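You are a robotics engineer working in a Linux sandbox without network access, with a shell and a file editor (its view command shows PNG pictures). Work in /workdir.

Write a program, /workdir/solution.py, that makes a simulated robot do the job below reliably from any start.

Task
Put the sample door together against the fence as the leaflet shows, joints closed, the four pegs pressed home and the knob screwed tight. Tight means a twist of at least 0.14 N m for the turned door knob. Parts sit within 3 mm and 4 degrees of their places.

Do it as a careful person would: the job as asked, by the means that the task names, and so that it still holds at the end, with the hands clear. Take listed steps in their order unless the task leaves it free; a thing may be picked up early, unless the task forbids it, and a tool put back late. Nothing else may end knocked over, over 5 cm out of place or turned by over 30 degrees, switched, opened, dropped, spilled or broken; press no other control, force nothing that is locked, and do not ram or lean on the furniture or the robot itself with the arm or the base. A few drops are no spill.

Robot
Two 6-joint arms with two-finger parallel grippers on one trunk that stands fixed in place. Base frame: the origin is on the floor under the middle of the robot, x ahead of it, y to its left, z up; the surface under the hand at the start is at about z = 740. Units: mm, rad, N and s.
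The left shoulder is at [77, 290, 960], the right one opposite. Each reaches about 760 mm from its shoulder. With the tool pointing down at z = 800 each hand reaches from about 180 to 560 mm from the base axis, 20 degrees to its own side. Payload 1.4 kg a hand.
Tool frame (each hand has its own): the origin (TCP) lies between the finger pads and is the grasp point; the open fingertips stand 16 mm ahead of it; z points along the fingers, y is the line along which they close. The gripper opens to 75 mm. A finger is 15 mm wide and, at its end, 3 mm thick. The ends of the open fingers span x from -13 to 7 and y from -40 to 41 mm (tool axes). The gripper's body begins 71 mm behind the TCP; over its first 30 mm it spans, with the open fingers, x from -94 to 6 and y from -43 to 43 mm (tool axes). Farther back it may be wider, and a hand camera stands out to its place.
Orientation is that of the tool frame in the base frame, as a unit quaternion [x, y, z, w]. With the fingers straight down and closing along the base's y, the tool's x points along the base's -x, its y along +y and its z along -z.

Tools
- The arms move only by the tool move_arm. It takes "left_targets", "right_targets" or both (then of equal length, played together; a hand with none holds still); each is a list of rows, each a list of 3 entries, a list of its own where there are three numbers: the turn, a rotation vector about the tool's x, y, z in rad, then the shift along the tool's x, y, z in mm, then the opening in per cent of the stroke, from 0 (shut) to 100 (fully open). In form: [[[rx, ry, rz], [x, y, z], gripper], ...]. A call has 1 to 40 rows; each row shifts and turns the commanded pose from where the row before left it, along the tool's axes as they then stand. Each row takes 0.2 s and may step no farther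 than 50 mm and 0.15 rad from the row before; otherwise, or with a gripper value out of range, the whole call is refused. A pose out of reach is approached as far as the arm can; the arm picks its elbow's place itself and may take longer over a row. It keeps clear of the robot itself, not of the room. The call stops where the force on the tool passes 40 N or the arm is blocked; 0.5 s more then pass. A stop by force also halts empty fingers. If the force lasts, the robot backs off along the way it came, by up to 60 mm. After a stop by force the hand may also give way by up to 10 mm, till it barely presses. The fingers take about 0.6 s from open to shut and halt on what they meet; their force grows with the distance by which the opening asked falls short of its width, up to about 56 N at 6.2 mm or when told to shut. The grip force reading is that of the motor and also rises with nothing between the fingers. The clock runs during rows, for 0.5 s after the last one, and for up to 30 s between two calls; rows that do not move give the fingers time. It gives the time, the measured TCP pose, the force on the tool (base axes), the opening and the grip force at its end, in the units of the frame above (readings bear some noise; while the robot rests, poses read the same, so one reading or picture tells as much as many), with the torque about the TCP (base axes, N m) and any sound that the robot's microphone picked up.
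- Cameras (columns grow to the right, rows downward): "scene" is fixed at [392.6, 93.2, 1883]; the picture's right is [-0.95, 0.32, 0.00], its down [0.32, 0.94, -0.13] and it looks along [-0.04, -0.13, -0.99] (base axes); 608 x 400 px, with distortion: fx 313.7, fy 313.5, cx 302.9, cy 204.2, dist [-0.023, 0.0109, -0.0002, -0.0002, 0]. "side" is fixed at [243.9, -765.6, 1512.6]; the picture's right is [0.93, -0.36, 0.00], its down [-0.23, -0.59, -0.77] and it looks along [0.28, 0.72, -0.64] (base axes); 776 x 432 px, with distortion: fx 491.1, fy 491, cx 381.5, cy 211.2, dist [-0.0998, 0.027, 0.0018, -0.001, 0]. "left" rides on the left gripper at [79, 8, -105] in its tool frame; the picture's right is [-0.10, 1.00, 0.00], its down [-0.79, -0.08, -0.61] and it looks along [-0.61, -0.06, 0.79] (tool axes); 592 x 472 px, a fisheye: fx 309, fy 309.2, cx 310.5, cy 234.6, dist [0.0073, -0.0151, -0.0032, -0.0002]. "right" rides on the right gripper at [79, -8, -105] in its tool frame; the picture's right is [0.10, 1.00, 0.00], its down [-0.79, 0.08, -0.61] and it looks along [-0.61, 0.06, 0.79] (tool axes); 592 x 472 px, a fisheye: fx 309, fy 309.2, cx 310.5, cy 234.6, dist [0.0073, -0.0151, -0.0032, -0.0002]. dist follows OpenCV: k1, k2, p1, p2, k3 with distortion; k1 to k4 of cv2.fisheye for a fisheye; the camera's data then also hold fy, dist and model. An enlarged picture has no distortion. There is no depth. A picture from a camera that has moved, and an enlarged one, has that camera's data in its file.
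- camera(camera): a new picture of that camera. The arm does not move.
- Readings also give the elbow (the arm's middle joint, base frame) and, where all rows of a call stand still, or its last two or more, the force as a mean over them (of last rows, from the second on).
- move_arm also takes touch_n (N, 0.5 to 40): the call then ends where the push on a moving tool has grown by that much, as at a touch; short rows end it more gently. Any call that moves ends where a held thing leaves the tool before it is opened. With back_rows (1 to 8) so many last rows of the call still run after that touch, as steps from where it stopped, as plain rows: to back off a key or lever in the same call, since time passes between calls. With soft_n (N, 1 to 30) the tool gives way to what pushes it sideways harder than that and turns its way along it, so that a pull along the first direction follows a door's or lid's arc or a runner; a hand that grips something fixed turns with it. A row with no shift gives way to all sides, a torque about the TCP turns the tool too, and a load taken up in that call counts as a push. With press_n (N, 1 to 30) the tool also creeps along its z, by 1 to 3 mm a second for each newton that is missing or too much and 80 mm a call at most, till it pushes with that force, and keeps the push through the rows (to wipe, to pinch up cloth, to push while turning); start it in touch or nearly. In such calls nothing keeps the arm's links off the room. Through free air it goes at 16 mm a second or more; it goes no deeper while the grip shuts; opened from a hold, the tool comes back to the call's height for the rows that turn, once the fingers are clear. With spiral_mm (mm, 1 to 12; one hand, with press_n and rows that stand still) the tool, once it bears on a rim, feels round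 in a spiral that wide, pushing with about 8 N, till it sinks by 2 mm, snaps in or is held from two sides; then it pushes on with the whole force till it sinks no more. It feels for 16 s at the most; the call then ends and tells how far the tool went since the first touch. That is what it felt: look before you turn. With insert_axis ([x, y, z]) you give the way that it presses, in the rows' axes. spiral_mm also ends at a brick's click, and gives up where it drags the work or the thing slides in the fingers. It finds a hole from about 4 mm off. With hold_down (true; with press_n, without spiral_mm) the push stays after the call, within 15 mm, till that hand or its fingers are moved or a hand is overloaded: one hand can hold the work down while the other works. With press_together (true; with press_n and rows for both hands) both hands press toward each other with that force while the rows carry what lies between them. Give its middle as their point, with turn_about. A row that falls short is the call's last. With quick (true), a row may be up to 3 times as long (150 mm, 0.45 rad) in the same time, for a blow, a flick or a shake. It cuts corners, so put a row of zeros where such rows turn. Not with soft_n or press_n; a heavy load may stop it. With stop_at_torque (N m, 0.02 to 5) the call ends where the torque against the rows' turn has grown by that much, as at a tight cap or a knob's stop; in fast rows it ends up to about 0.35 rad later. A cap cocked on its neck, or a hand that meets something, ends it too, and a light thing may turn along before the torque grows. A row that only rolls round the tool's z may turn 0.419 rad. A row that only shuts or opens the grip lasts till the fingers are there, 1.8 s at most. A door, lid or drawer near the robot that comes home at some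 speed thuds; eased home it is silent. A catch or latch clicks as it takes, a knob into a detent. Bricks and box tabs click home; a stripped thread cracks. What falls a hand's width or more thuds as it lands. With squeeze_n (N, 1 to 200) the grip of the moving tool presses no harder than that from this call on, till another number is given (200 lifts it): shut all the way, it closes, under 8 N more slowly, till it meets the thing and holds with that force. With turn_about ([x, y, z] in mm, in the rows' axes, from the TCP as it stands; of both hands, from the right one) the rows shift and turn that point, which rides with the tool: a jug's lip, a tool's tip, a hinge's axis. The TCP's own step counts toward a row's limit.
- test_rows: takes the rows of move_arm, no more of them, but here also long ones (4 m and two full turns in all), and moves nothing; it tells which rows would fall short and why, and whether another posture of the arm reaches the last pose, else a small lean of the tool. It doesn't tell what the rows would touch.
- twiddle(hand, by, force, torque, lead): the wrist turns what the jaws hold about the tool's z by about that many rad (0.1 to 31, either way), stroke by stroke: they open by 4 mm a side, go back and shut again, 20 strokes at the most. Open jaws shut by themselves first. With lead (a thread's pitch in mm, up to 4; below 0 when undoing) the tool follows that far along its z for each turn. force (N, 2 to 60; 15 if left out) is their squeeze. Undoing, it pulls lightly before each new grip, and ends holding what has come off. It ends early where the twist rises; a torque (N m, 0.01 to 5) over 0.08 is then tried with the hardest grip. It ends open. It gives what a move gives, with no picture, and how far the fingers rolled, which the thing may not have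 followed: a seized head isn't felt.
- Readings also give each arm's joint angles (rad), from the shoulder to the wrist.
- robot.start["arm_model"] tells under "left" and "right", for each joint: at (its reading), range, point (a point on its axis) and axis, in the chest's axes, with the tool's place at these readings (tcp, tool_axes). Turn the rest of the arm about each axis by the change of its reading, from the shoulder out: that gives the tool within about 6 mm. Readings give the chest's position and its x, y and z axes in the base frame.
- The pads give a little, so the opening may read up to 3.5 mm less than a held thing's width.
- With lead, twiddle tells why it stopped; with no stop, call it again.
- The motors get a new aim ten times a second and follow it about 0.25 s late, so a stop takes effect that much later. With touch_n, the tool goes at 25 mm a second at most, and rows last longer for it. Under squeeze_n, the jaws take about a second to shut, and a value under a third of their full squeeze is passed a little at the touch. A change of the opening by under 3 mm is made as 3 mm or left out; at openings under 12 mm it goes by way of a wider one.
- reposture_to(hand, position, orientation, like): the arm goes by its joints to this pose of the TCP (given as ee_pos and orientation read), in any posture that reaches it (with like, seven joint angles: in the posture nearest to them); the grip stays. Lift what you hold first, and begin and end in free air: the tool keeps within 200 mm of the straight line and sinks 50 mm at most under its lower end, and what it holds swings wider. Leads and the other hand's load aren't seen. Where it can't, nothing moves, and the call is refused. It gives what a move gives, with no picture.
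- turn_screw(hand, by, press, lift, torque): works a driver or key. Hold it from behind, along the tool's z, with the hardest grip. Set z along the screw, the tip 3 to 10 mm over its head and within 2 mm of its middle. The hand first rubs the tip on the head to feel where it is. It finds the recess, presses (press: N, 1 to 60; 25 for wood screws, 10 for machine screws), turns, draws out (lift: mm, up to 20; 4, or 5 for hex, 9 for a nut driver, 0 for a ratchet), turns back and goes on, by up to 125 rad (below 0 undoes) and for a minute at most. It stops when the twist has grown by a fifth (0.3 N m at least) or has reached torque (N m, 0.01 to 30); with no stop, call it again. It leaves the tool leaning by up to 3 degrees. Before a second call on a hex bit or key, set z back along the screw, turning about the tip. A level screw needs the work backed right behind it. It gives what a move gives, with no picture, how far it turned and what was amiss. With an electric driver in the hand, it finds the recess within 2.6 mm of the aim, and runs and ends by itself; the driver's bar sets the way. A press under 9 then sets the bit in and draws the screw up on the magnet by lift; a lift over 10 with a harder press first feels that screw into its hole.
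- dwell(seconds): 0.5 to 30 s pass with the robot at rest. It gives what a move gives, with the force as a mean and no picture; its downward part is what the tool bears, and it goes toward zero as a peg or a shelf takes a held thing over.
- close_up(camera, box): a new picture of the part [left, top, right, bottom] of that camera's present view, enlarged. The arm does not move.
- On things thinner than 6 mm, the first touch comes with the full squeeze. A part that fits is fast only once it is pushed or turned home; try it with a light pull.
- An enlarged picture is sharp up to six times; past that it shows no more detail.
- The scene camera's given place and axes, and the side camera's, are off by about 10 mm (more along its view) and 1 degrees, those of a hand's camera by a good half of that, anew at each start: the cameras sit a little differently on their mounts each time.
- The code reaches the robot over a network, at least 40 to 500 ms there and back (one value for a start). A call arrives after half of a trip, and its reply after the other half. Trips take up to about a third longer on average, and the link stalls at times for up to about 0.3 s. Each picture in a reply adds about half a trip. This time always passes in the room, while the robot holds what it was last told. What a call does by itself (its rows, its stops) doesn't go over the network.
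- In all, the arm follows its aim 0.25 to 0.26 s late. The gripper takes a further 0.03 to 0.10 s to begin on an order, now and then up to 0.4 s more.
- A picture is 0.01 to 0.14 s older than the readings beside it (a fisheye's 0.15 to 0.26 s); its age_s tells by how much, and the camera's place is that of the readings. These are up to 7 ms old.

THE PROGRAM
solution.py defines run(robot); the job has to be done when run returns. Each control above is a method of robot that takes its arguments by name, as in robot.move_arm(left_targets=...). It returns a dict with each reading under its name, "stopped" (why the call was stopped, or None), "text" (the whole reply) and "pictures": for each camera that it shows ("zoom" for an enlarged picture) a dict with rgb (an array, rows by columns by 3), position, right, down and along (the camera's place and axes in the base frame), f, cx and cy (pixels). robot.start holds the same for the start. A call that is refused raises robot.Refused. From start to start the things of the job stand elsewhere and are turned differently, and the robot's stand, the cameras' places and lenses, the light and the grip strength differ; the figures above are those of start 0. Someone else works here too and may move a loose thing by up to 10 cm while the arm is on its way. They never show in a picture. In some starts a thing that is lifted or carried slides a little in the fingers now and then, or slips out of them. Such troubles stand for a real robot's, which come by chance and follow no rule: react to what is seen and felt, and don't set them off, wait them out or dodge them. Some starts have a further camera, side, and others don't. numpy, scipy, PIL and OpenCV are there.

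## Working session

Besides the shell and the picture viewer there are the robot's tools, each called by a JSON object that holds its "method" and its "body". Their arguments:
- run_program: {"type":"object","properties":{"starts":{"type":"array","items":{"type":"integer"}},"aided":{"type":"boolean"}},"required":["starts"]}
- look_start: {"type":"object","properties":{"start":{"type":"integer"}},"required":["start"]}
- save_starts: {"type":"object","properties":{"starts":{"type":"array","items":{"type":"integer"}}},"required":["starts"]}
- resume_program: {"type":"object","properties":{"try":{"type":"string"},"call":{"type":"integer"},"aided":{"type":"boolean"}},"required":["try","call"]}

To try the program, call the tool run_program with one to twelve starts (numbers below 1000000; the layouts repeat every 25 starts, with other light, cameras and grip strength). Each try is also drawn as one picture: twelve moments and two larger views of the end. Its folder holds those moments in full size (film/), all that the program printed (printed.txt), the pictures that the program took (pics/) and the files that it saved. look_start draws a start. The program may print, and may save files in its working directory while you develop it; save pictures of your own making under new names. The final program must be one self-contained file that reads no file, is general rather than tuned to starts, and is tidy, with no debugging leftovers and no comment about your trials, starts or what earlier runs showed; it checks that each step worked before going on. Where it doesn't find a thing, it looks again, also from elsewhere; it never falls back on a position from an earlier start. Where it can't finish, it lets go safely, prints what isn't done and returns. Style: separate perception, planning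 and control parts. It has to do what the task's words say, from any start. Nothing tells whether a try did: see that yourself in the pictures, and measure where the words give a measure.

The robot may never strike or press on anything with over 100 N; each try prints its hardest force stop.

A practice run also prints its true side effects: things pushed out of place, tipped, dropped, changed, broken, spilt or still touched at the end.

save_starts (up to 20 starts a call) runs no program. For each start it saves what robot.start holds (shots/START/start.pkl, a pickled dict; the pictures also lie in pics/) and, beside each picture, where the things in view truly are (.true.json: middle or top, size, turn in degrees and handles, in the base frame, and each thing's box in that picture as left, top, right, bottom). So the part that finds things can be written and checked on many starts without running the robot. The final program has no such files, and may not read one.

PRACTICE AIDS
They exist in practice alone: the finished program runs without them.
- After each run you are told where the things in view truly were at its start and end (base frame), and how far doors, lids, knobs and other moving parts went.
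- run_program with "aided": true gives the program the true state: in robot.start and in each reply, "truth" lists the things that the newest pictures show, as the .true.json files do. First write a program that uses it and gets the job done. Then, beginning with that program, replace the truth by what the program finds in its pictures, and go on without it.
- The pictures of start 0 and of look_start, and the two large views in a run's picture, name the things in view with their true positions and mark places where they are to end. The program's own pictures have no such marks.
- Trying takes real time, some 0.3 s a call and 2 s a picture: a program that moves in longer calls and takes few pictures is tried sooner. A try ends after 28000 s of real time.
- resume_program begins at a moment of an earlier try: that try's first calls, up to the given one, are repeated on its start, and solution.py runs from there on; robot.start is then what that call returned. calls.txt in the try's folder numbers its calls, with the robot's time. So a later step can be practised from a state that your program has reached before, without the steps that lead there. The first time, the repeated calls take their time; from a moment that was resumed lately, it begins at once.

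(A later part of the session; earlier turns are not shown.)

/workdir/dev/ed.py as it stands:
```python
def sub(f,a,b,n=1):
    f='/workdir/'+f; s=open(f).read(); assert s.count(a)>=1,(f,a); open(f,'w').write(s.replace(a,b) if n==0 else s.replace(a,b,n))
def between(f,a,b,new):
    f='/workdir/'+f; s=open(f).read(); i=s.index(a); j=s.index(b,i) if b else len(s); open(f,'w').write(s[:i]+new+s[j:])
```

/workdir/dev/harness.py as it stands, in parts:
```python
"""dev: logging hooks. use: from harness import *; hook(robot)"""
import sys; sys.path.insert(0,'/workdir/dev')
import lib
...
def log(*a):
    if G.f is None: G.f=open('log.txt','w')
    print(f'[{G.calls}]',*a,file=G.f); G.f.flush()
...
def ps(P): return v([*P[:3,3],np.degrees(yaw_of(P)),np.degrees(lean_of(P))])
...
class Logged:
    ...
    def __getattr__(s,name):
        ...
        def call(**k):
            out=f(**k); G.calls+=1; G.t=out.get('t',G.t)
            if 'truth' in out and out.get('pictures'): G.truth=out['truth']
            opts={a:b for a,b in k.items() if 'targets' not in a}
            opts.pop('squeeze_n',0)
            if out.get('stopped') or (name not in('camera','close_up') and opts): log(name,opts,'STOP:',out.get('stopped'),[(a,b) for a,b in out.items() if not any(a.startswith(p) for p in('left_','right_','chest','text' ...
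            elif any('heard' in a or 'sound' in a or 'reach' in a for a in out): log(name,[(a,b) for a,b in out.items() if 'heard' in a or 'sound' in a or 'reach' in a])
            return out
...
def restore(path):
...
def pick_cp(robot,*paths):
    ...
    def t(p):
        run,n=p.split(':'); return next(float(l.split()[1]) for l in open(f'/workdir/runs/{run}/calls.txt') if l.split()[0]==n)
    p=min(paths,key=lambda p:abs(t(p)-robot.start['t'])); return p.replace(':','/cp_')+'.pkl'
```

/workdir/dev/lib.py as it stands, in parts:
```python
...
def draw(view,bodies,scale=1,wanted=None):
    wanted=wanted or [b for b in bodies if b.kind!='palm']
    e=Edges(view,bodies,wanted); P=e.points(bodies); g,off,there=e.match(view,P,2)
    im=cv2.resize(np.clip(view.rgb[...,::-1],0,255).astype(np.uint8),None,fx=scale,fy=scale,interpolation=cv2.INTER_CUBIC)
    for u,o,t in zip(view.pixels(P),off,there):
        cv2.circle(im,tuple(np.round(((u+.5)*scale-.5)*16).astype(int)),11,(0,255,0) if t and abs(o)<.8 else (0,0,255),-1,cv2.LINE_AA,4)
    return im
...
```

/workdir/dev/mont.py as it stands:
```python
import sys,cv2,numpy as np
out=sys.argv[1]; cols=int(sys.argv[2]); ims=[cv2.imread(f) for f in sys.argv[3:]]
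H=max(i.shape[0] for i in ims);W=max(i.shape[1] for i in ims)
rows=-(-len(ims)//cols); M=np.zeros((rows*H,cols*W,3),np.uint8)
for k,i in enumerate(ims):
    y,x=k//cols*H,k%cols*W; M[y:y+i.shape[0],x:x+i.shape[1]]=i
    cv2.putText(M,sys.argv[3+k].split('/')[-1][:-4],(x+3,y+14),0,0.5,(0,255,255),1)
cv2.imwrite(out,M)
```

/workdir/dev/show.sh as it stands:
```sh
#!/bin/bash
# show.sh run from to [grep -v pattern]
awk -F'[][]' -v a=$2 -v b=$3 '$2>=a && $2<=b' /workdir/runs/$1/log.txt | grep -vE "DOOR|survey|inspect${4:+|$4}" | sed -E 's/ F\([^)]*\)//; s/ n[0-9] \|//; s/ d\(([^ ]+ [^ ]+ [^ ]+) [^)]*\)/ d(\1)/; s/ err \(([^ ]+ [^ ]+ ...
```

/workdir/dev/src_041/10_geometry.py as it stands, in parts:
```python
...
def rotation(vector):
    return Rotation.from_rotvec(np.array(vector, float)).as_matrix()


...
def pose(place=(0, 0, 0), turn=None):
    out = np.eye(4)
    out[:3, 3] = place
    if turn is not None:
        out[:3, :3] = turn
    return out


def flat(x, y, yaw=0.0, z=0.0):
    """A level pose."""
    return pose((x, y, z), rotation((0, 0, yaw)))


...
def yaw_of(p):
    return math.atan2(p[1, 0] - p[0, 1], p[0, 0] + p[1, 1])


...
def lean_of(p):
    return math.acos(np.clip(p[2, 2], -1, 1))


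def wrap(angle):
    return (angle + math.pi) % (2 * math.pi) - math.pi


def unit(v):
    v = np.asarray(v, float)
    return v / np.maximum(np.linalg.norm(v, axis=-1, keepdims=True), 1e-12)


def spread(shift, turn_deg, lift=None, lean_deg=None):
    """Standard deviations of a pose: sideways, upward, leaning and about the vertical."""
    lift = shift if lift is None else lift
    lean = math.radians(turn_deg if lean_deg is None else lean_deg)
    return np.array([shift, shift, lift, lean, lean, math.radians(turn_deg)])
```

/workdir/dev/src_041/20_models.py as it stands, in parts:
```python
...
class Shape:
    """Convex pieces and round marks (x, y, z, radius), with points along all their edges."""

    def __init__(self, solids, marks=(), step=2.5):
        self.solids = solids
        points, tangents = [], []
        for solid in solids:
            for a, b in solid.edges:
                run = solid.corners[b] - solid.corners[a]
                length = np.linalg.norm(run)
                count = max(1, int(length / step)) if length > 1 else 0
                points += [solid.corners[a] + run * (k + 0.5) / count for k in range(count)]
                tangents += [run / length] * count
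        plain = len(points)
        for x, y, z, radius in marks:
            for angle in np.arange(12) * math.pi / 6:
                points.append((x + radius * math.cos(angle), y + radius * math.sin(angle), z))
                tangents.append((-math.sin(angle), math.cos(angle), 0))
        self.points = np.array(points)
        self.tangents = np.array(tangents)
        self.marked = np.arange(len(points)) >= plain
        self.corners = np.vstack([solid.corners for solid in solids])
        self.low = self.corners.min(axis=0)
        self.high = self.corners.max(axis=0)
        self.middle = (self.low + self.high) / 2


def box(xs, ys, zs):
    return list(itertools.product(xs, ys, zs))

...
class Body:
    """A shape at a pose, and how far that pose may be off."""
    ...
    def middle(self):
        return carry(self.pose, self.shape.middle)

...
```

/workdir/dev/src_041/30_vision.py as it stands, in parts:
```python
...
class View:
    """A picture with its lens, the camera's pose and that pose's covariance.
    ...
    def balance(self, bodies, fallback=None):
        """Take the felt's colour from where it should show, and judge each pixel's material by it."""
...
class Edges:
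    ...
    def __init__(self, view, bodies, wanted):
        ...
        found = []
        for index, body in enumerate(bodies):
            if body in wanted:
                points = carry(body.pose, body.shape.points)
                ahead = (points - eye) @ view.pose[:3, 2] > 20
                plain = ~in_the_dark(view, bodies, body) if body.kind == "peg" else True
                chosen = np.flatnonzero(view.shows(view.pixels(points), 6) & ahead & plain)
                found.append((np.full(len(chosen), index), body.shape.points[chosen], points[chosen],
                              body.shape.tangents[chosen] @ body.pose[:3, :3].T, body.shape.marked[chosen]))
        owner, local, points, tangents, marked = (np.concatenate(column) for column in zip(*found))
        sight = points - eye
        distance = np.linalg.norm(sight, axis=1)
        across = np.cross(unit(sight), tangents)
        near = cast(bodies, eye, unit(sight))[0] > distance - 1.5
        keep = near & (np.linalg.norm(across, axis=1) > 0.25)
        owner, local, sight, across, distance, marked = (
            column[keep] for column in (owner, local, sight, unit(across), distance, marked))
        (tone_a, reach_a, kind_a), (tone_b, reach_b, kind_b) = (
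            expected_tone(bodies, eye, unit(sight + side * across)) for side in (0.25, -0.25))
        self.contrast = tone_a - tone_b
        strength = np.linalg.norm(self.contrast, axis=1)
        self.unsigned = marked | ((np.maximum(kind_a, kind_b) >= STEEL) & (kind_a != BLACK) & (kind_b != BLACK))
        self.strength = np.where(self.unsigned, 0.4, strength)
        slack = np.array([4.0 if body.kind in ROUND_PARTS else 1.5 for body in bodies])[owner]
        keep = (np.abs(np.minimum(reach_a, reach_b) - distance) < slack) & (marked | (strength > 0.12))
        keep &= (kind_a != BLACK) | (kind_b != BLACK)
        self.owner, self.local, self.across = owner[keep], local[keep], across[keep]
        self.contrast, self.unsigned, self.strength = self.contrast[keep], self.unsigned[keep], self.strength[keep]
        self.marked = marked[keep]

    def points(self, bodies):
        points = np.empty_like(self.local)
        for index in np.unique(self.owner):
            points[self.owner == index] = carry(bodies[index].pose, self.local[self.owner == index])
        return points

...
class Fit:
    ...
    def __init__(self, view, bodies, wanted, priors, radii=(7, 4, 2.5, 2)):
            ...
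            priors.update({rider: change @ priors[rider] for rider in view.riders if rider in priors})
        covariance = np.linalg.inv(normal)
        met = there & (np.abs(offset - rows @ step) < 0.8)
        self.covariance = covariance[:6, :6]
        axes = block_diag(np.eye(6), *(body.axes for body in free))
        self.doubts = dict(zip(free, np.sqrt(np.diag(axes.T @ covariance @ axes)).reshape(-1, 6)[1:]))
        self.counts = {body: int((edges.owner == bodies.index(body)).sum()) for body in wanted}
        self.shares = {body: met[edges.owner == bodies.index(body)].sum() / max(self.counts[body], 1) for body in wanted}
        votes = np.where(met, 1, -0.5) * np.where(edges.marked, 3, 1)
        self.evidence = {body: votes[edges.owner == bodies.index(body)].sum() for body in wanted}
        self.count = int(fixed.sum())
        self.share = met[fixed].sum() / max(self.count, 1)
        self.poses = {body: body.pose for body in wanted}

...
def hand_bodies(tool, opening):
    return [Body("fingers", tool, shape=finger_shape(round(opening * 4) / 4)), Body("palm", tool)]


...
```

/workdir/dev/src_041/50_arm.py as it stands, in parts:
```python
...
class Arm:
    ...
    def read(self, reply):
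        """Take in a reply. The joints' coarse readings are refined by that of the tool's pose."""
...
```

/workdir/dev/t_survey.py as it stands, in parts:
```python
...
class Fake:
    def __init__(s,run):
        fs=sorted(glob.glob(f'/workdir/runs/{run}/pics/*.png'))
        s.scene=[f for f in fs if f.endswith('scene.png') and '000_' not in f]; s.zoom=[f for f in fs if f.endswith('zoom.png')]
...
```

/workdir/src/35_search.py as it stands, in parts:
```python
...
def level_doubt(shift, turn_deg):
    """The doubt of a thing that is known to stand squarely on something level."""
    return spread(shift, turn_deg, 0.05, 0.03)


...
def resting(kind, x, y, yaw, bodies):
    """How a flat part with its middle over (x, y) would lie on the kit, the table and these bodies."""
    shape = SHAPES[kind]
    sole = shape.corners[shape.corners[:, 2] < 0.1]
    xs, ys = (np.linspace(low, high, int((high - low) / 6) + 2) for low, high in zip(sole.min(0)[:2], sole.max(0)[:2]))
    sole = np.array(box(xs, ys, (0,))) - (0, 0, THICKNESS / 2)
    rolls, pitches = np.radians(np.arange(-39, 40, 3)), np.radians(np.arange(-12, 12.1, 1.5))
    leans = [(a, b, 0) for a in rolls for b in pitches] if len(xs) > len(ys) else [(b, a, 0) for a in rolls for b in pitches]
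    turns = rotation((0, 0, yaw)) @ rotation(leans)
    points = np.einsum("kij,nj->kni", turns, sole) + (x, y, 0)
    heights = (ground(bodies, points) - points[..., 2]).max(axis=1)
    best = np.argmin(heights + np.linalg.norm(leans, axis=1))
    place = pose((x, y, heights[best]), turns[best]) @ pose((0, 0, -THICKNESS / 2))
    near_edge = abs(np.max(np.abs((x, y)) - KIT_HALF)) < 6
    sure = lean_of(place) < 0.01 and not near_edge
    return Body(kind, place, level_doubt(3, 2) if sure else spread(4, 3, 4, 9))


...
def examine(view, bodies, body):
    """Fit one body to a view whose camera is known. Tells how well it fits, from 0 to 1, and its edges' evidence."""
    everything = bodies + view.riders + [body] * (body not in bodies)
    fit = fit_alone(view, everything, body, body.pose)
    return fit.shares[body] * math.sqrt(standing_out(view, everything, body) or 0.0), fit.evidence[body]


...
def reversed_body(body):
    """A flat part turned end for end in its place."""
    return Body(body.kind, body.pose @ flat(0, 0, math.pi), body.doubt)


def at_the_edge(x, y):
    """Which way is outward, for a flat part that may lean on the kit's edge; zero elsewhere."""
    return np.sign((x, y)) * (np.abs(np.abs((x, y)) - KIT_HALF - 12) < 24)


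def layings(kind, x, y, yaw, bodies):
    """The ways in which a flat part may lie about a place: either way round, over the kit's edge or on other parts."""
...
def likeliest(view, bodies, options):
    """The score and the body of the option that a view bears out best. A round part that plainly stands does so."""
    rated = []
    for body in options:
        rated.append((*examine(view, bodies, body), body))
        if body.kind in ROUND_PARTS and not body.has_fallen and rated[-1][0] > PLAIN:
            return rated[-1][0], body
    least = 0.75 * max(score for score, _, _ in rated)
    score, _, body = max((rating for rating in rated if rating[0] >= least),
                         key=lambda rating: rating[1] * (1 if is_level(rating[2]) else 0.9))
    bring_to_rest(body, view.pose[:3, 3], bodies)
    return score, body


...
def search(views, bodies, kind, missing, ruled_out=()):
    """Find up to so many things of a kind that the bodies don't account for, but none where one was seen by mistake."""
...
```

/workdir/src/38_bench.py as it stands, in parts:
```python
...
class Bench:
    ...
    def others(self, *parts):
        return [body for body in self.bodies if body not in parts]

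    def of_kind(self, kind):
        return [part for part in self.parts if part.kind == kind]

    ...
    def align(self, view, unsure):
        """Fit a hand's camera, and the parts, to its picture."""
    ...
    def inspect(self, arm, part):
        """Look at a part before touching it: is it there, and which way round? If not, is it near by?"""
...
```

```bash
cd /workdir && W=210 dev/show.sh 041_start301 208 346 "line|settle|swing" | head -60
```

```text
[208] look #53 l (5.8 2.4 68.7 -0.4 16.4) sh 0.75/1894 d(-0.2 0.2 -0.3) board (39.5 0.5 0 0.1 0) 0.76/469 T(0 -0.5 0 0 0)
[208] ===== laying board 3 t=406 real=690
[208] fetch board None
[208] fetch board left grip (2.5 65 19 90 0) open 57 final False
[208] fetch board left grip (2.5 65 19 90 0) open 57 final False
[210] look #54 l (-160.5 446.8 66 82.8 0.3) sh 0.63/636 d(0.8 -2.7 -0.2) board (-172.5 384 -17 -6.5 0) 0.47/315 T(-3 1.3 6 174 32)
[213] look #55 l (-163 447.8 23.6 83.6 0.3) sh 0.56/512 d(-0.1 -1.1 -0.3) board (-172.3 384.4 -17 -6.7 0) 0.37/302 T(-3.2 0.9 6 174 32) LOW board(-172 384)0.37/302
[215] pick TROUBLE the fingers missed the board
[223] fetch board None
[223] fetch board left grip (2.5 65 19 90 0) open 57 final False
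[223] fetch board left grip (2.5 65 19 90 0) open 57 final False
[225] look #56 l (-162.2 449.3 67.3 83 0.3) sh 0.47/609 d(0.7 -0.7 0) board (-170.7 384.1 -17 -7.1 0) 0.10/292 T(0.2 0.2 12 173 90) LOW board(-171 384)0.10/292
[225] fetch board left grip (0.1 4.3 22.8 -90 35) open 54 final False
[227] look #57 l (-158.9 378.5 68.7 83.3 34.5) sh 0.63/747 d(0.5 -0.2 0.6) board (-170.4 382.8 -1.8 173.3 58.2) 0.54/334 T(-3.9 2 -1.1 173 90)
[230] look #58 l (-164.4 376.9 38.3 83.5 35) sh 0.52/780 d(-0.5 0 0) board (-170.2 384.4 -2.7 173.7 58.6) 0.37/388 T(-4.1 0.5 -0.2 173 90) LOW board(-170 384)0.37/388
[240] pick TROUBLE the fingers missed the board
[248] fetch board None
[248] fetch board left grip (-5.1 -61.9 20.1 -89.8 34.6) open 56 final False
[248] fetch board left grip (-5.1 -61.9 20.1 -89.8 34.6) open 56 final False
[250] look #59 l (-148 445 66.5 85.3 34.1) sh 0.59/387 d(0 -0.6 -0.4) board (-170.4 382.8 0.2 174.5 68.9) 0.44/232 T(0.9 1.9 -1.7 175 90)
[250] fetch board left grip (0 0 22 90 0) open 36 final False
[252] look #60 l (-163.5 389 66.6 84.2 0.2) sh 0.58/1099 d(0.6 -0.8 0.1) board (-170.4 388.1 8.5 -7.3 86) 0.48/606 T(-0.7 -3.2 -2.6 175 90)
[252] fetch board left grip (0 0 25 -90 0) open 36 final False
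[254] look #61 l (-159.6 388.8 67.6 83.7 0.6) sh 0.57/1275 d(0 -0.4 -0.1) board (-170.6 388 1.2 174.3 88.1) 0.47/755 T(-0.3 -3.1 0 175 90)
[257] look #62 l (-163.8 383.9 37.3 84 0.8) sh 0.51/1118 d(0.3 -0.7 0.2) board (-170.4 386.5 3.4 173.9 86.8) 0.38/677 T(-0.4 -1.6 -2.4 175 90) LOW board(-170 386)0.38/677
[261] look #63 l (-161.8 384.1 19.6 83.8 0.4) sh 0.77/269 d(0.1 -0.6 0) board (-162 385 -2.7 174.1 31.9) 0.32/231 T(-2.7 -0.9 -2.3 175 89)
[261] pick board opening 17.4 force 59.3
[264] look #64 l (-160 384.9 84.5 84.1 0.1) sh 0.69/403 d(0.1 0.5 0.1) board (-159.2 385.9 61.8 174.7 29.3) 0.36/236 T(-2.1 -1.8 -2.9 175 89)
[267] look #65 l (-40.8 190.9 86.1 -0.8 28.6) sh 0.78/1897 d(0.4 -1 -0.3) board (-40.1 179.2 47.9 89.3 21.7) 0.37/308 T(0 2.8 14.8 90 117)
[270] look #66 l (-41.1 203.5 36 -2.2 50.2) sh 0.77/1156 d(-0.1 -1.1 0.4) board (-39.6 178.8 5.3 90.5 1.6) 0.38/404 T(0.8 7.6 11.7 91 139)
[271] dip 5.9 -> (-42.9 178.4 -0.5 90.5 0.6)
[274] look #67 l (-42.5 203.2 63.3 -1.1 50.1) sh 0.62/1959 d(0.7 0.1 0.3) board (-42.9 178 0 90.6 0) 0.17/407 T(1.9 9.5 7 91 135) LOW board(-43 178)0.17/407
[274] fetch board left grip (2.5 1.5 19.9 -90 10) open 57 final True
[276] look #68 l (-44.2 179.1 69.9 0.4 10) sh 0.53/1716 d(-0.2 0.2 0) board (-42.5 178.7 0 91.4 0) 0.03/428 T(1.6 19.8 0 91 180) LOW board(-43 179)0.03/428
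[283] fetch board left grip (2.5 -1.5 19.9 90 10) open 57 final False
[283] fetch board left grip (2.5 -1.5 19.9 90 10) open 57 final False
[285] look #69 l (-43.8 202.4 68.4 0.8 9.8) sh 0.61/1680 d(0 0.1 -0.3) board (-41.3 204 0 -89.2 0) 0.38/477 T(0.3 -0.5 0 91 180) LOW board(-41 204)0.38/477
[288] look #70 l (-42.7 202.3 43.5 0.8 10.2) sh 0.59/1264 d(0 -0.3 0.2) board (-41.2 204.1 0 -89.3 0) 0.41/479 T(0.2 -0.6 0 91 180)
[291] look #71 l (-43.3 202 20.7 0.7 10.2) sh 0.70/526 d(-0.2 0.4 0.3) board (-41.5 204 0.3 -89.3 0.3) 0.44/434 T(0.4 -0.5 -0.3 91 180)
[291] pick board opening 40.3 force 59.1
[294] look #72 l (-44.7 203.2 71.5 0.6 9.5) sh 0.72/1135 d(0.1 0.1 0) board (-43 205.3 51.1 -89.3 0.8) 0.47/431 T(-0.2 -0.8 -0.1 91 179)
[296] look #73 l (-84.2 243.1 71.5 -89.9 10.1) sh 0.63/611 d(-0.3 0.2 0.9) board (-82.2 241.2 50.9 -179.7 0.4) 0.56/433 T(0.6 -0.2 -0.9 0 180)
[299] look #74 l (-83.8 241.7 25.7 -90.3 10.4) sh 0.46/292 d(-0.4 -0.4 0.3) board (-81.8 239.8 5.3 179.9 0.4) 0.58/434 T(1.2 0.2 -1.3 0 180)
[301] look #75 l (-81.2 242.3 24.7 -90.4 10.6) sh 0.41/306 d(-0.1 0.1 0.3) board (-79 240.3 4.4 179.7 0.4) 0.58/434 T(0.5 -0.3 -0.4 0 179)
[302] dip 5 -> (-81.3 240.7 1.1 179.7 0.3)
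[303] dip 1.7 -> (-81.3 240.7 1.1 179.8 0.3)
[306] look #76 l (-79.7 242.6 68.7 -90.3 10.6) sh 0.60/1159 d(0.6 0.3 -0.1) board (-81.6 240.9 0 179.9 0) 0.57/470 T(1.1 0.1 0 0 180)
[306] fetch board left grip (2.5 0 19 -90 0) open 57 final True
[309] look #77 l (-83 240.2 68.9 89.6 0.4) sh 0.63/1089 d(-1.3 -0.7 0.3) board (-81.7 241.6 0 179.5 0) 0.60/484 T(1.2 -0.6 0 0 180)
[312] look #78 l (-83.9 241.6 41.7 89.7 0.2) sh 0.62/940 d(0.1 -0.1 0.4) board (-81.6 241.6 0 179.5 0) 0.53/458 T(1.1 -0.6 0 0 180)
[315] look #79 l (-82.6 241.7 20.2 89.6 0.3) sh 0.61/451 d(-0.1 0.1 0.4) board (-79.7 241.8 0.5 179.5 0.4) 0.55/359 T(0.3 -0.8 -0.5 0 180)
[315] pick board opening 40.3 force 58.7
[319] look #80 l (-100.3 0.7 72 -89.4 0.8) sh 0.74/394 d(0.3 0.4 0.8) board (-103.1 0.2 52.5 0.6 0.7) 0.48/357 T(0.6 -0.3 -1.5 -179 179)
[322] look #81 l (-101 1.3 25.2 -90 0.3) sh 0.54/224 d(-0.2 0.9 0) board (-103.7 1 5.8 0 0.1) 0.50/357 T(1.3 -1 -0.8 -180 180)
[325] look #82 l (-98 -1.5 23.5 -90 0.8) sh 0.53/218 d(0 0.3 0.1) board (-100.5 -2 4.2 0.1 1.1) 0.56/356 T(0.1 -1.1 -1.2 -180 179)
[326] dip 4.8 -> (-101.3 -1.3 2.5 0 0.8)
[327] dip 3.1 -> (-101.3 -1.2 2.5 0.1 0.8)
[330] look #83 l (-97.6 -0.9 67.8 -90.2 0.4) sh 0.56/938 d(0 -0.4 0.4) board (-101.4 -1.6 0 -0.1 0) 0.49/484 T(0.9 -0.4 0 -180 180)
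[330] ===== pushing board 3 home t=651 real=1061
[332] look #84 l (-139.2 0.3 68.1 -0.3 14.7) sh 0.67/2465 d(0.7 0.4 -0.3) board (-100.4 -1.6 0 -0.2 0) 0.81/471 T(-0.1 -0.4 0 -180 180)
```

```bash
cd /workdir && (OMP_NUM_THREADS=1 timeout 900 python3 dev/t_survey.py > /tmp/survey.txt 2>&1 &) ; ls runs/041_start301/pics | grep -E "^(2[6-9][0-9]|3[0-1][0-9])_.*png" | tr '\n' ' '; sed -n 209,216p runs/041_start301/calls.txt | cut -c1-100; python3 dev/mont.py /tmp/m.jpg 2 runs/041_start301/v054.jpg runs/041_start301/v055.jpg runs/041_start301/v056.jpg runs/041_start301/v061.jpg; grep -l '"tilt": [1-9][0-9]' shots/*/pics/*scene.true.json | tr '\n' ' '
```

```text
261_left.png 263_left.png 267_left.png 282_scene.png 283_zoom.png 284_zoom.png 285_zoom.png 287_left.png 289_left.png 291_left.png 295_left.png 299_left.png 302_left.png 305_left.png 308_left.png 313_left.png 315_left.png 319_scene.png 209 417.0 s move_arm
210 417.2 s camera
211 421.5 s move_arm
212 423.8 s move_arm
213 423.9 s camera
214 426.8 s move_arm
215 428.3 s move_arm
216 429.3 s move_arm
shots/1/pics/000_scene.true.json shots/12/pics/000_scene.true.json shots/13/pics/000_scene.true.json shots/8/pics/000_scene.true.json 
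```

View /tmp/m.jpg

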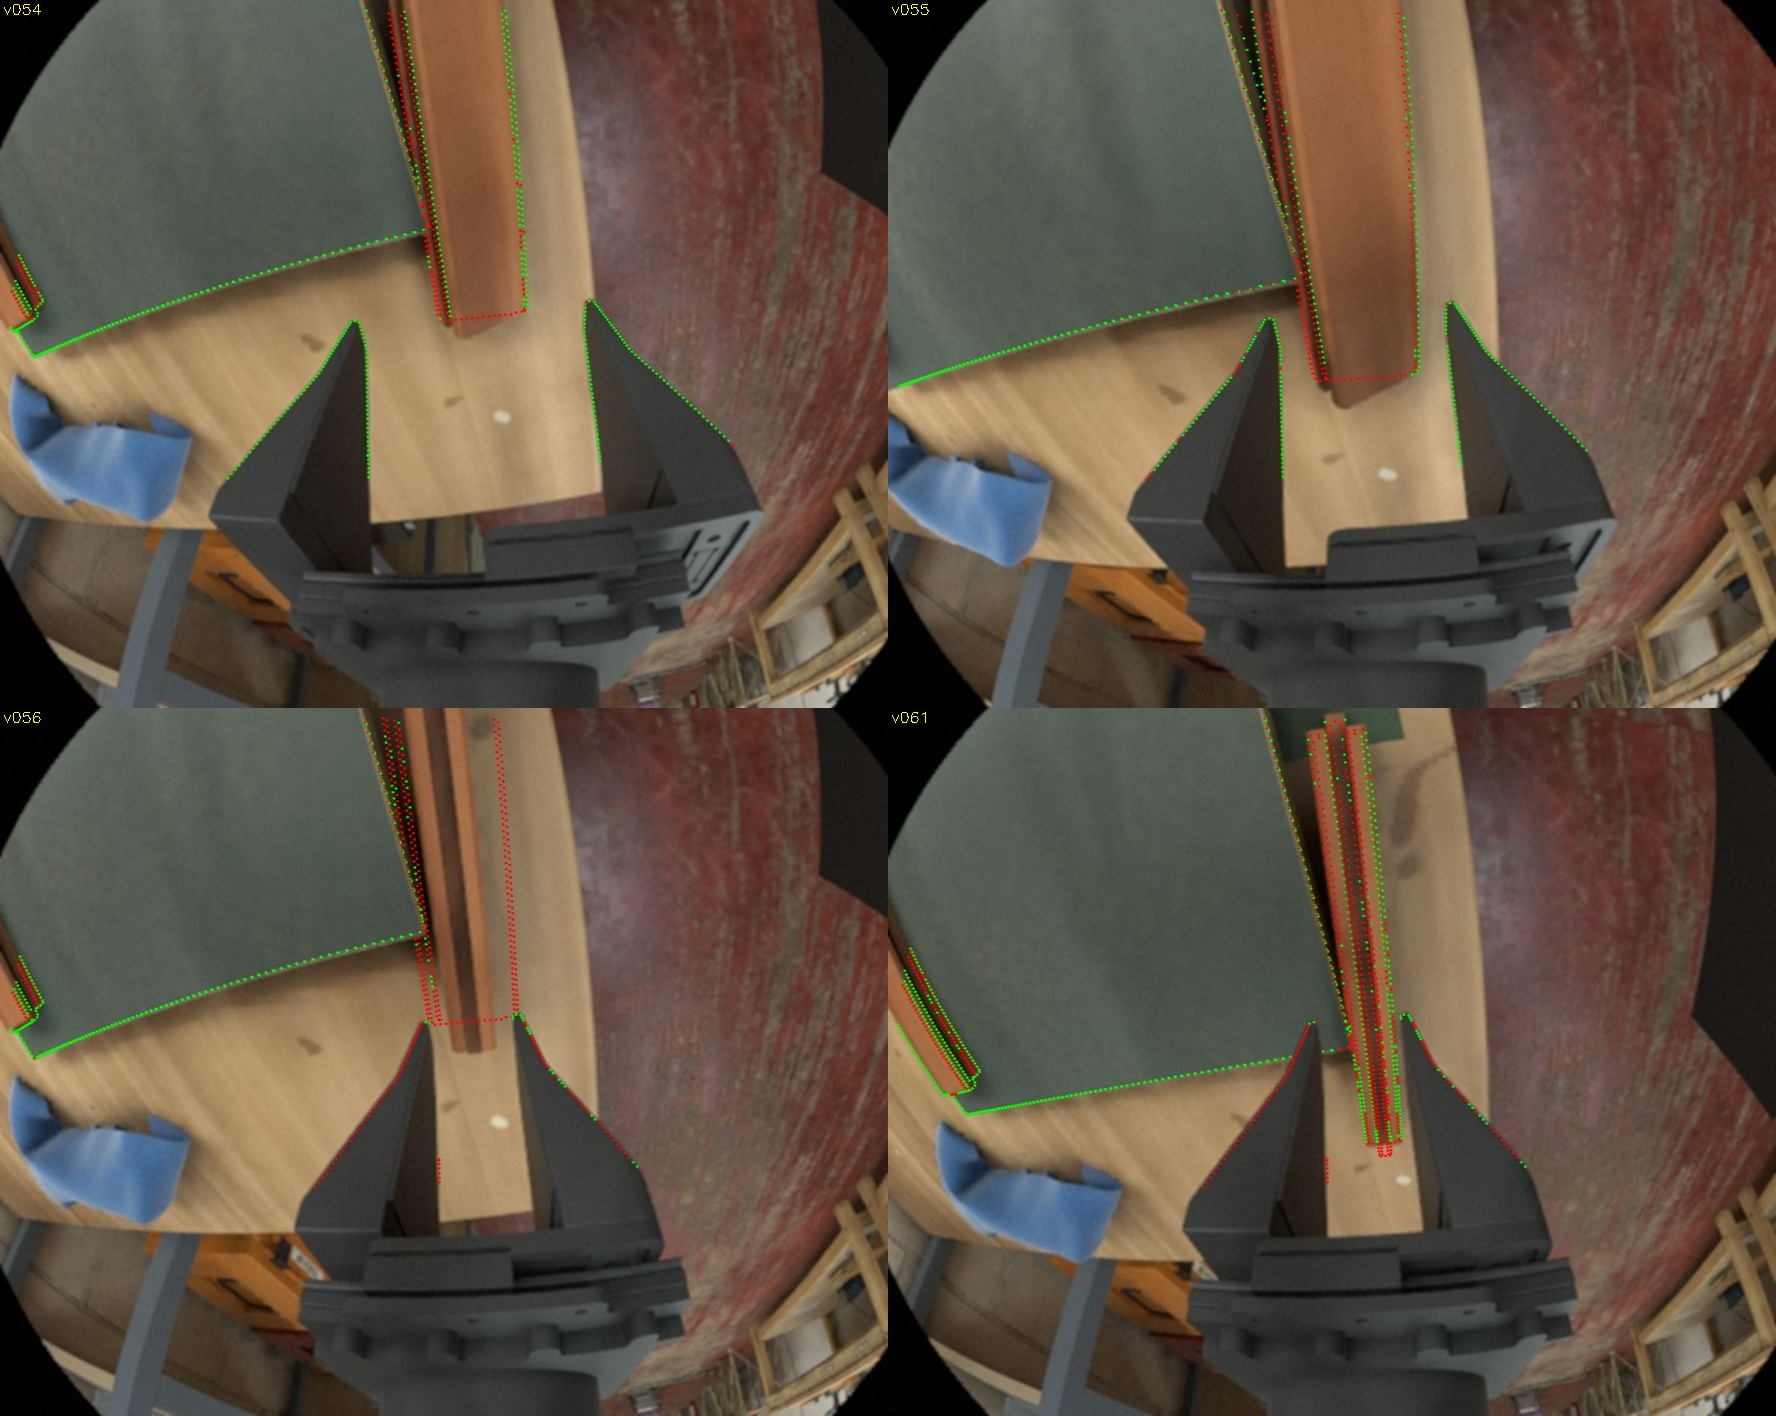

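```bash
cd /workdir && cat > dev/replay.py <<'EOF'
"""rebuild the hand view of a logged look: rv(run, look_number) -> job, view"""
import sys; sys.path.insert(0,'/workdir/dev')
from harness import *
import glob,re
def load(f):
    d=json.load(open(f[:-4]+'.json')); d['rgb']=cv2.imread(f)[...,::-1].copy(); return d
def rv(run,n,opening=75):
    L=open(f'/workdir/runs/{run}/log.txt').read()
    m=re.search(rf'\[(\d+)\] look #{n} ([lr]) \(([^)]*)\)',L); call=int(m[1]); x,y,z,h,t=map(float,m[3].split())
    cp=max(c for c in (int(re.findall(r'cp_(\d+)',f)[0]) for f in glob.glob(f'/workdir/runs/{run}/cp_*.pkl')) if c<call)
    j=restore(f'{run}/cp_{cp}.pkl'); arm=j.worker.arms['lr'.index(m[2])]
    k=sum(1 for l in open(f'/workdir/runs/{run}/calls.txt') if int(l.split()[0])<=call and l.split()[3] in('camera','close_up'))
    f=[f for f in sorted(glob.glob(f'/workdir/runs/{run}/pics/*.png'),key=lambda f:int(f.split('/')[-1].split('_')[0])) if '/000_' not in f][k-1]
    tool=pose((x,y,z),rotation((0,0,np.radians(h)))@rotation((0,-np.radians(t),0))@DOWN)
    view=View(load(f),tool@arm.mount,np.diag(spread(1,0.7)**2),hand_bodies(tool,opening))
    b=j.bench; view.balance(b.bodies+view.riders,b.felt.get(arm.side)); b.align(view,[])
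    return j,view
EOF
cat > /tmp/a.py <<'EOF'
import sys; sys.path.insert(0,'/workdir/dev')
from replay import *
j,view=rv('041_start301',54,57); b=j.bench
part=min(b.of_kind('board'),key=lambda p:p.middle[0]); print(ps(part.pose)); others=b.others(part)
part.pose=flat(-172.5,384,np.radians(-6.5),-17)
opts=[Body(part.kind,part.pose,level_doubt(2,1.5))]; opts.append(reversed_body(opts[0])); opts+=layings(part.kind,*part.middle[:2],yaw_of(part.pose),others)
ims=[]
for o in opts:
    p0=ps(o.pose); s,e=examine(view,others,o); print(p0,'->',ps(o.pose),o.middle,f'{s:.2f} {e:.0f}')
    ims.append(draw(view,others+view.riders+[o],1.5,[o])[:450,330:600])
cv2.imwrite('/tmp/m.jpg',np.vstack([np.hstack(ims[:5]),np.hstack(ims[5:10])]))
EOF
python3 /tmp/a.py; cat /tmp/survey.txt | awk '{print $1,$2,$4,$5,$6,$7,$8,$9,$10,$11}' | paste - - 
```

```text
(-172.4 384.1 -17.0 -6.5 0.0)
(-172.5 384.0 -17.0 -6.5 0.0) -> (-172.4 384.0 -17.0 -6.5 0.0) [-169.89  383.73   -8.  ] 0.44 70
(-172.5 384.0 -17.0 173.5 0.0) -> (-172.4 384.1 -17.0 173.5 0.0) [-174.88  384.37   -8.  ] 0.28 49
(-170.0 383.7 -17.0 -6.5 0.0) -> (-172.3 384.0 -17.0 -6.5 0.0) [-169.86  383.76   -8.  ] 0.43 66
(-175.0 383.7 -17.0 -6.5 0.0) -> (-172.4 384.1 -17.0 -6.5 0.0) [-169.9   383.81   -8.  ] 0.43 68
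(-168.2 384.1 -11.1 -6.5 21.0) -> (-173.5 384.6 -5.5 -6.5 20.7) [-168.05  383.98    1.98] 0.29 -17
(-165.6 384.4 -6.6 -6.5 39.0) -> (-174.5 384.2 -6.4 -6.2 31.9) [-167.66  383.74   -0.11] 0.24 -24
(-170.0 383.7 -17.0 173.5 0.0) -> (-167.8 383.4 -17.0 173.5 0.0) [-170.33  383.7    -8.  ] 0.36 27
(-175.0 383.7 -17.0 173.5 0.0) -> (-167.9 383.4 -17.0 173.5 0.0) [-170.38  383.64   -8.  ] 0.34 18
(-168.2 384.1 -11.1 173.5 21.0) -> (-171.2 384.9 -10.8 173.8 22.6) [-170.09  384.58   -1.56] 0.31 -4
(-165.6 384.4 -6.6 173.5 39.0) -> (-172.2 385.1 -6.1 173.6 27.5) [-170.24  384.86    3.03] 0.29 -14
031_start0 n13 [0. 0.2] worst to [ 1.4 -0.8] z15	031_start11 n13 [ 0.9 -0.5] worst bo [ 1.6 -0.5]
```

View /tmp/m.jpg

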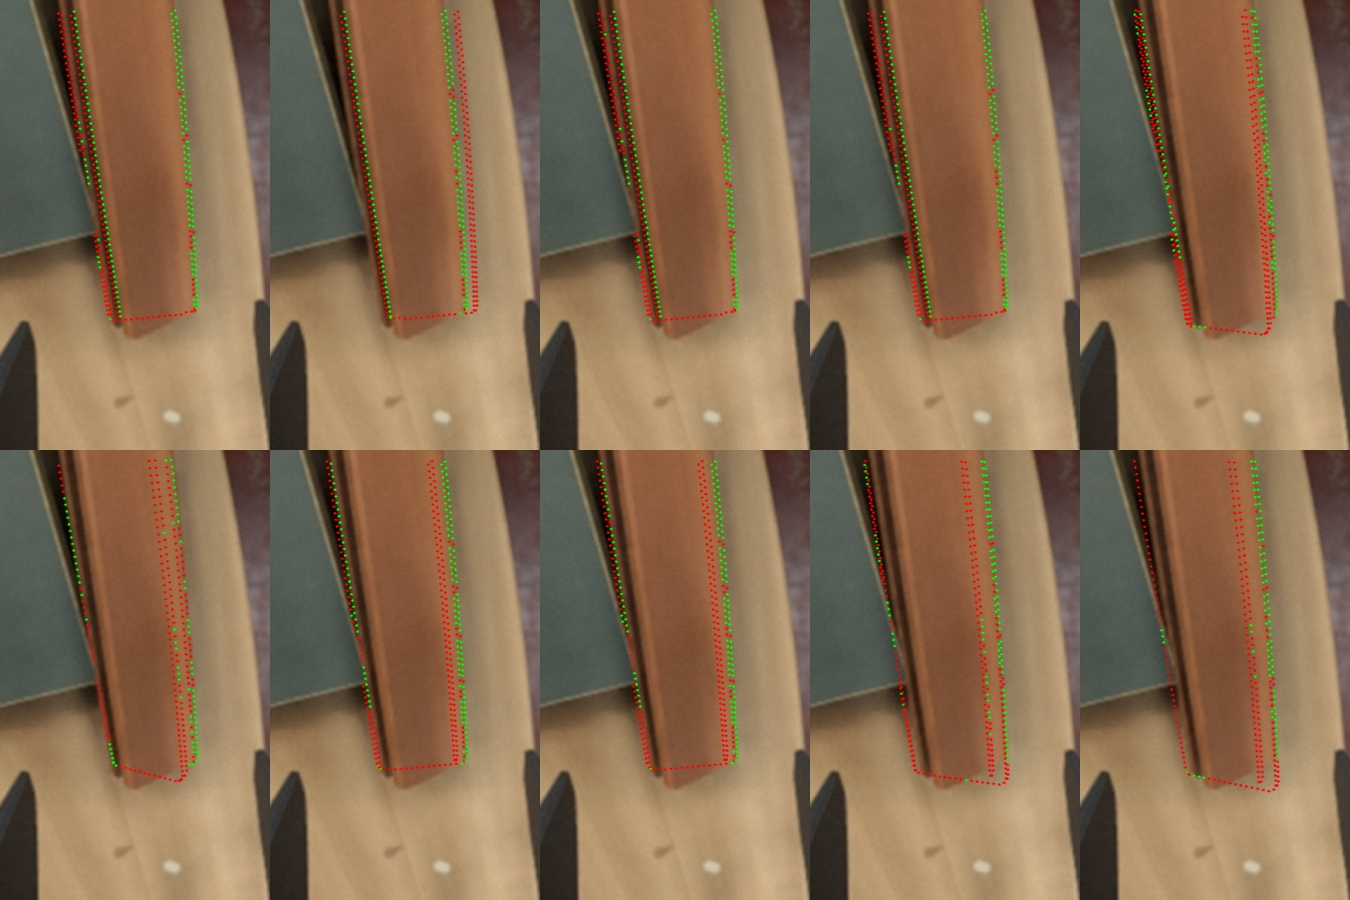

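```bash
cd /workdir && python3 - <<'EOF'
import sys; sys.path.insert(0,'dev')
from ed import *
sub('src/35_search.py','''    sole = np.array(box(xs, ys, (0,))) - (0, 0, THICKNESS / 2)
''','''    hull = np.vstack([box(xs, ys, (0,)), shape.points[::8]]) - (0, 0, THICKNESS / 2)
''')
sub('src/35_search.py','''np.einsum("kij,nj->kni", turns, sole)''','''np.einsum("kij,nj->kni", turns, hull)''')
EOF
python3 /tmp/a.py
```

```text
(-172.4 384.1 -17.0 -6.5 0.0)
(-172.5 384.0 -17.0 -6.5 0.0) -> (-172.4 384.0 -17.0 -6.5 0.0) [-169.89  383.73   -8.  ] 0.44 70
(-172.5 384.0 -17.0 173.5 0.0) -> (-172.4 384.1 -17.0 173.5 0.0) [-174.88  384.37   -8.  ] 0.28 49
(-168.6 384.0 -9.6 -6.5 9.5) -> (-169.8 384.3 -10.7 -7.2 9.0) [-168.65  383.42   -1.45] 0.52 58
(-176.4 383.9 -14.4 -6.5 9.0) -> (-173.5 383.8 -12.7 -5.9 8.9) [-169.78  382.91   -4.2 ] 0.44 50
(-159.4 383.1 -6.6 -6.5 39.0) -> (-166.4 383.8 -5.0 -5.8 34.0) [-169.28  384.29    3.85] 0.35 13
(-154.4 383.3 -4.2 -6.5 39.0) -> (-166.1 383.6 -3.5 -5.4 35.7) [-169.29  384.26    5.22] 0.32 1
(-168.6 384.0 -9.6 173.5 9.5) -> (-165.9 385.5 -11.0 173.4 25.9) [-172.07  386.09   -3.98] 0.35 30
(-176.4 383.9 -14.4 173.5 9.0) -> (-172.6 383.4 -16.3 173.5 25.3) [-171.07  383.22   -7.12] 0.44 62
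(-159.4 383.1 -6.6 173.5 39.0) -> (-165.6 382.2 -3.4 173.6 29.5) [-172.19  382.99    3.23] 0.39 42
(-154.4 383.3 -4.2 173.5 39.0) -> (-165.4 384.3 -3.3 174.6 29.5) [-171.9   385.33    3.34] 0.35 14
```

View /tmp/m.jpg

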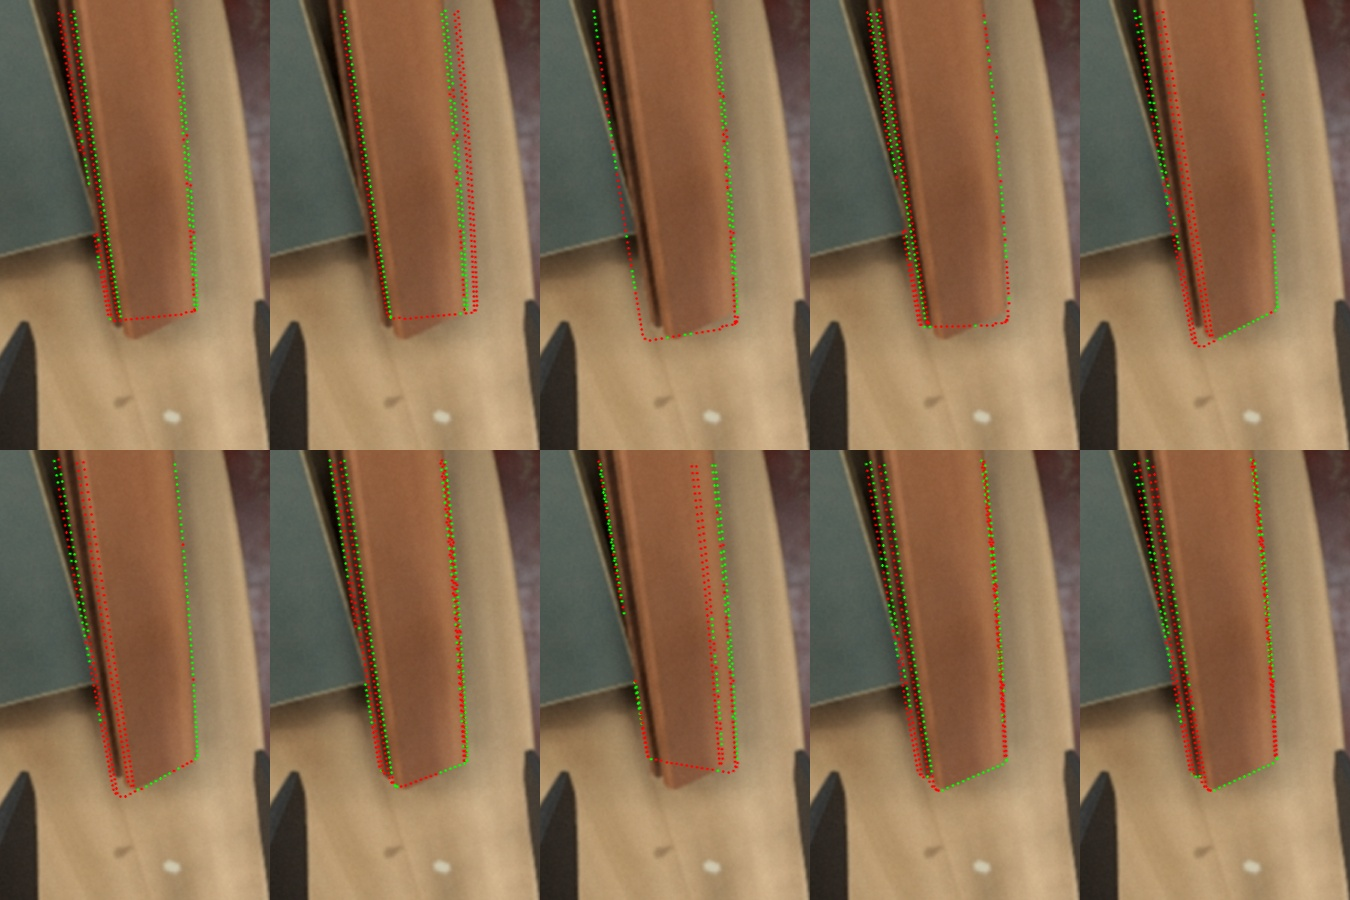

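```bash
cd /workdir && python3 - <<'EOF'
import sys; sys.path.insert(0,'dev')
from ed import *
sub('src/20_models.py','''    """Convex pieces and round marks (x, y, z, radius), with points along all their edges."""
''','''    """Convex pieces and round marks (x, y, z, radius), with points along all their edges.

    The marks, and the edges that cross a long shape, tell the most about how it lies.
    """
''')
sub('src/20_models.py','''        self.middle = (self.low + self.high) / 2

''','''        self.middle = (self.low + self.high) / 2
        size = self.high - self.low
        self.telling = self.marked | ((size.max() > 100) & (np.abs(self.tangents[:, size.argmax()]) < 0.5))

''')
sub('src/30_vision.py','''body.shape.tangents[chosen] @ body.pose[:3, :3].T, body.shape.marked[chosen]))
        owner, local, points, tangents, marked = (''','''body.shape.tangents[chosen] @ body.pose[:3, :3].T, body.shape.marked[chosen],
                              body.shape.telling[chosen]))
        owner, local, points, tangents, marked, telling = (''')
sub('src/30_vision.py','''        owner, local, sight, across, distance, marked = (
            column[keep] for column in (owner, local, sight, unit(across), distance, marked))''','''        owner, local, sight, across, distance, marked, telling = (
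            column[keep] for column in (owner, local, sight, unit(across), distance, marked, telling))''')
sub('src/30_vision.py','''        self.marked = marked[keep]
''','''        self.telling = telling[keep]
''')
sub('src/30_vision.py','''np.where(edges.marked, 3, 1)''','''np.where(edges.telling, 4, 1)''')
sub('src/35_search.py','least = 0.75 * max','least = 0.65 * max')
EOF
python3 /tmp/a.py
cat > dev/t_inspect.py <<'EOF'
"""redo the hypothesis choice of logged inspections of flat parts; compare with the truth logged beside them"""
import sys; sys.path.insert(0,'/workdir/dev')
from replay import *
import multiprocessing as mp
def cases(edge):
    for d in sorted(glob.glob('/workdir/runs/0*')):
        run=d.split('/')[-1]
        if int(run[:3])<37 or not os.path.exists(d+'/log.txt'): continue
        L=open(d+'/log.txt').read().split('\n'); seen=set()
        for a,b in zip(L,L[1:]):
            m=re.search(r'look #(\d+) .*\| (board|rail|tongued|grooved) \(([^)]*)\) \S+ T\(([^)]*)\)',a)
            if m and ' inspect ' in b and 'TROUBLE' not in b:
                p=list(map(float,m[3].split())); t=list(map(float,m[4].split()))
                near=at_the_edge(p[0],p[1]).any() and (abs(p[0])>140 or abs(p[1])>420)
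                key=(round(p[0]/20),round(p[1]/20))
                if near==edge and key not in seen and t[4]<60: seen.add(key); yield run,int(m[1]),m[2],p,t
def one(c):
    run,n,kind,p,t=c; kind={'tongued':'tongued stile','grooved':'grooved stile'}.get(kind,kind)
    try: j,view=rv(run,n)
    except Exception as e: return f'{run} #{n} {e!r}'[:80]
    b=j.bench; part=min(b.of_kind(kind),key=lambda q:np.linalg.norm(q.pose[:2,3]-p[:2]))
    if np.linalg.norm(part.pose[:2,3]-p[:2])>15: return f'{run} #{n} moved'
    b.look=lambda arm,part:(view,None); t0=time.time()
    try: b.inspect(None,part)
    except Trouble as e: return f'{run} #{n} {e}'
    dy=np.degrees(wrap(yaw_of(part.pose)-np.radians(t[3]))); lean=np.degrees(lean_of(part.pose))
    return f'{run} #{n} {kind[:5]} {ps(part.pose)} dyaw {dy:.0f} lean {lean:.0f}/{t[4]:.0f} was {p[4]:.0f} {time.time()-t0:.0f}s'+(' BAD' if abs(dy)>10 or abs(lean-t[4])>7 else '')
if __name__=='__main__':
    C=list(cases(sys.argv[1]=='edge'))[::int(sys.argv[2]) if len(sys.argv)>2 else 1]
    with mp.Pool(2) as p:
        for l in p.imap(one,C): print(l,flush=True)
EOF
sleep 200; cat /tmp/survey.txt | awk '{print substr($1,1,3) substr($1,10),$2,$4,$5,$6,$7,$8,$9,$10,$11}' | paste - - -
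```

```text
0310 n13 [0. 0.2] worst to [ 1.4 -0.8] z15	03111 n13 [ 0.9 -0.5] worst bo [ 1.6 -0.5]	03112 n13 [ 0. -0.8] worst to [ 1.3 -1.8]
03115 n13 [-0.8 -0.7] worst gr [-2. -1.3] z9 f1196	0313 n13 [ 0.7 -0.8] worst ra [ 0.4 -1.5]	0318 n13 [0.1 0. ] worst kn [-0.8 1.3] z14
037101 n13 [-0.6 -0.2] worst bo [-3.1 -0.8] z-6 f1170	037102 n13 [ 0.3 -0. ] worst ra [ 1.3	037103 n13 [ 0.8 -0.2] worst bo [ 1.7 -0.2]
037104 n13 [0.7 1.2] worst ra [1. 2.6] z9 f713	037105 n13 [ 0.1 -0.3] worst to [ 1.5 -1.4]	037106 n13 [0. 0.] worst ra [1.3 0.1] z9 f972
037108 n13 [-0.1 0. ] worst kn [-0.9 1.1] z14	037112 n13 [-0.3 -0.3] worst bo [-0.3 -1.2] z9 f944	037113 n13 [0.5 0.2] worst kn [-0.1 1.1] z14 f940
037115 n13 [ 0.5 -0.1] worst to [ 1.5 -0.6]	037119 n13 [-0.5 0. ] worst bo [-0.5 -1.3] z9	037123 n13 [-1. -1.] worst bo [-2.1 -1.6] z6 f1202
039104 n13 [0.7 1.1] worst ra [1. 2.5] z9 f713	039108 n13 [-0.1 0. ] worst kn [-0.9 1.1] z14	039112 n13 [-0.3 -0.3] worst bo [-0.3 -1.2] z9 f944
039207 n13 [-0.2 -0.6] worst ra [ 1.8 -0.5] z9	039210 n13 [-0.1 -0. ] worst kn [-0.1 1.5] z14	039216 n13 [-0.8 -0.7] worst gr [-1.7 -1.3] z9 f1231
039217 n13 [ 0.7 -0.3] worst gr [-2. 0.5] z9	039218 n13 [-0.8 -1. ] worst bo [-2. -2.2] z9	039220 n13 [-0.6 -0.7] worst kn [-1.4 1. ] z14
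039221 n13 [-0.3 -0.2] worst bo [ 0. -1.] z9	039222 n13 [0.9 0.4] worst bo [2.1 0.8] z9 f927	039224 n13 [ 0.4 -0.4] worst to [ 1.5 -0.6]Traceback (most recent call last):
  File "/tmp/a.py", line 3, in <module>
    j,view=rv('041_start301',54,57); b=j.bench
           ~~^^^^^^^^^^^^^^^^^^^^^^
  File "/workdir/dev/replay.py", line 16, in rv
    b=j.bench; view.balance(b.bodies+view.riders,b.felt.get(arm.side)); b.align(view,[])
                                                                        ~~~~~~~^^^^^^^^^
  File "/workdir/src/38_bench.py", line 140, in align
    fit = Fit(view, bodies, wanted, priors)
  File "/workdir/src/30_vision.py", line 362, in __init__
    edges = Edges(view, bodies, wanted)
  File "/workdir/src/30_vision.py", line 276, in __init__
    body.shape.telling[chosen]))
    ^^^^^^^^^^^^^^^^^^
AttributeError: 'Shape' object has no attribute 'telling'
```

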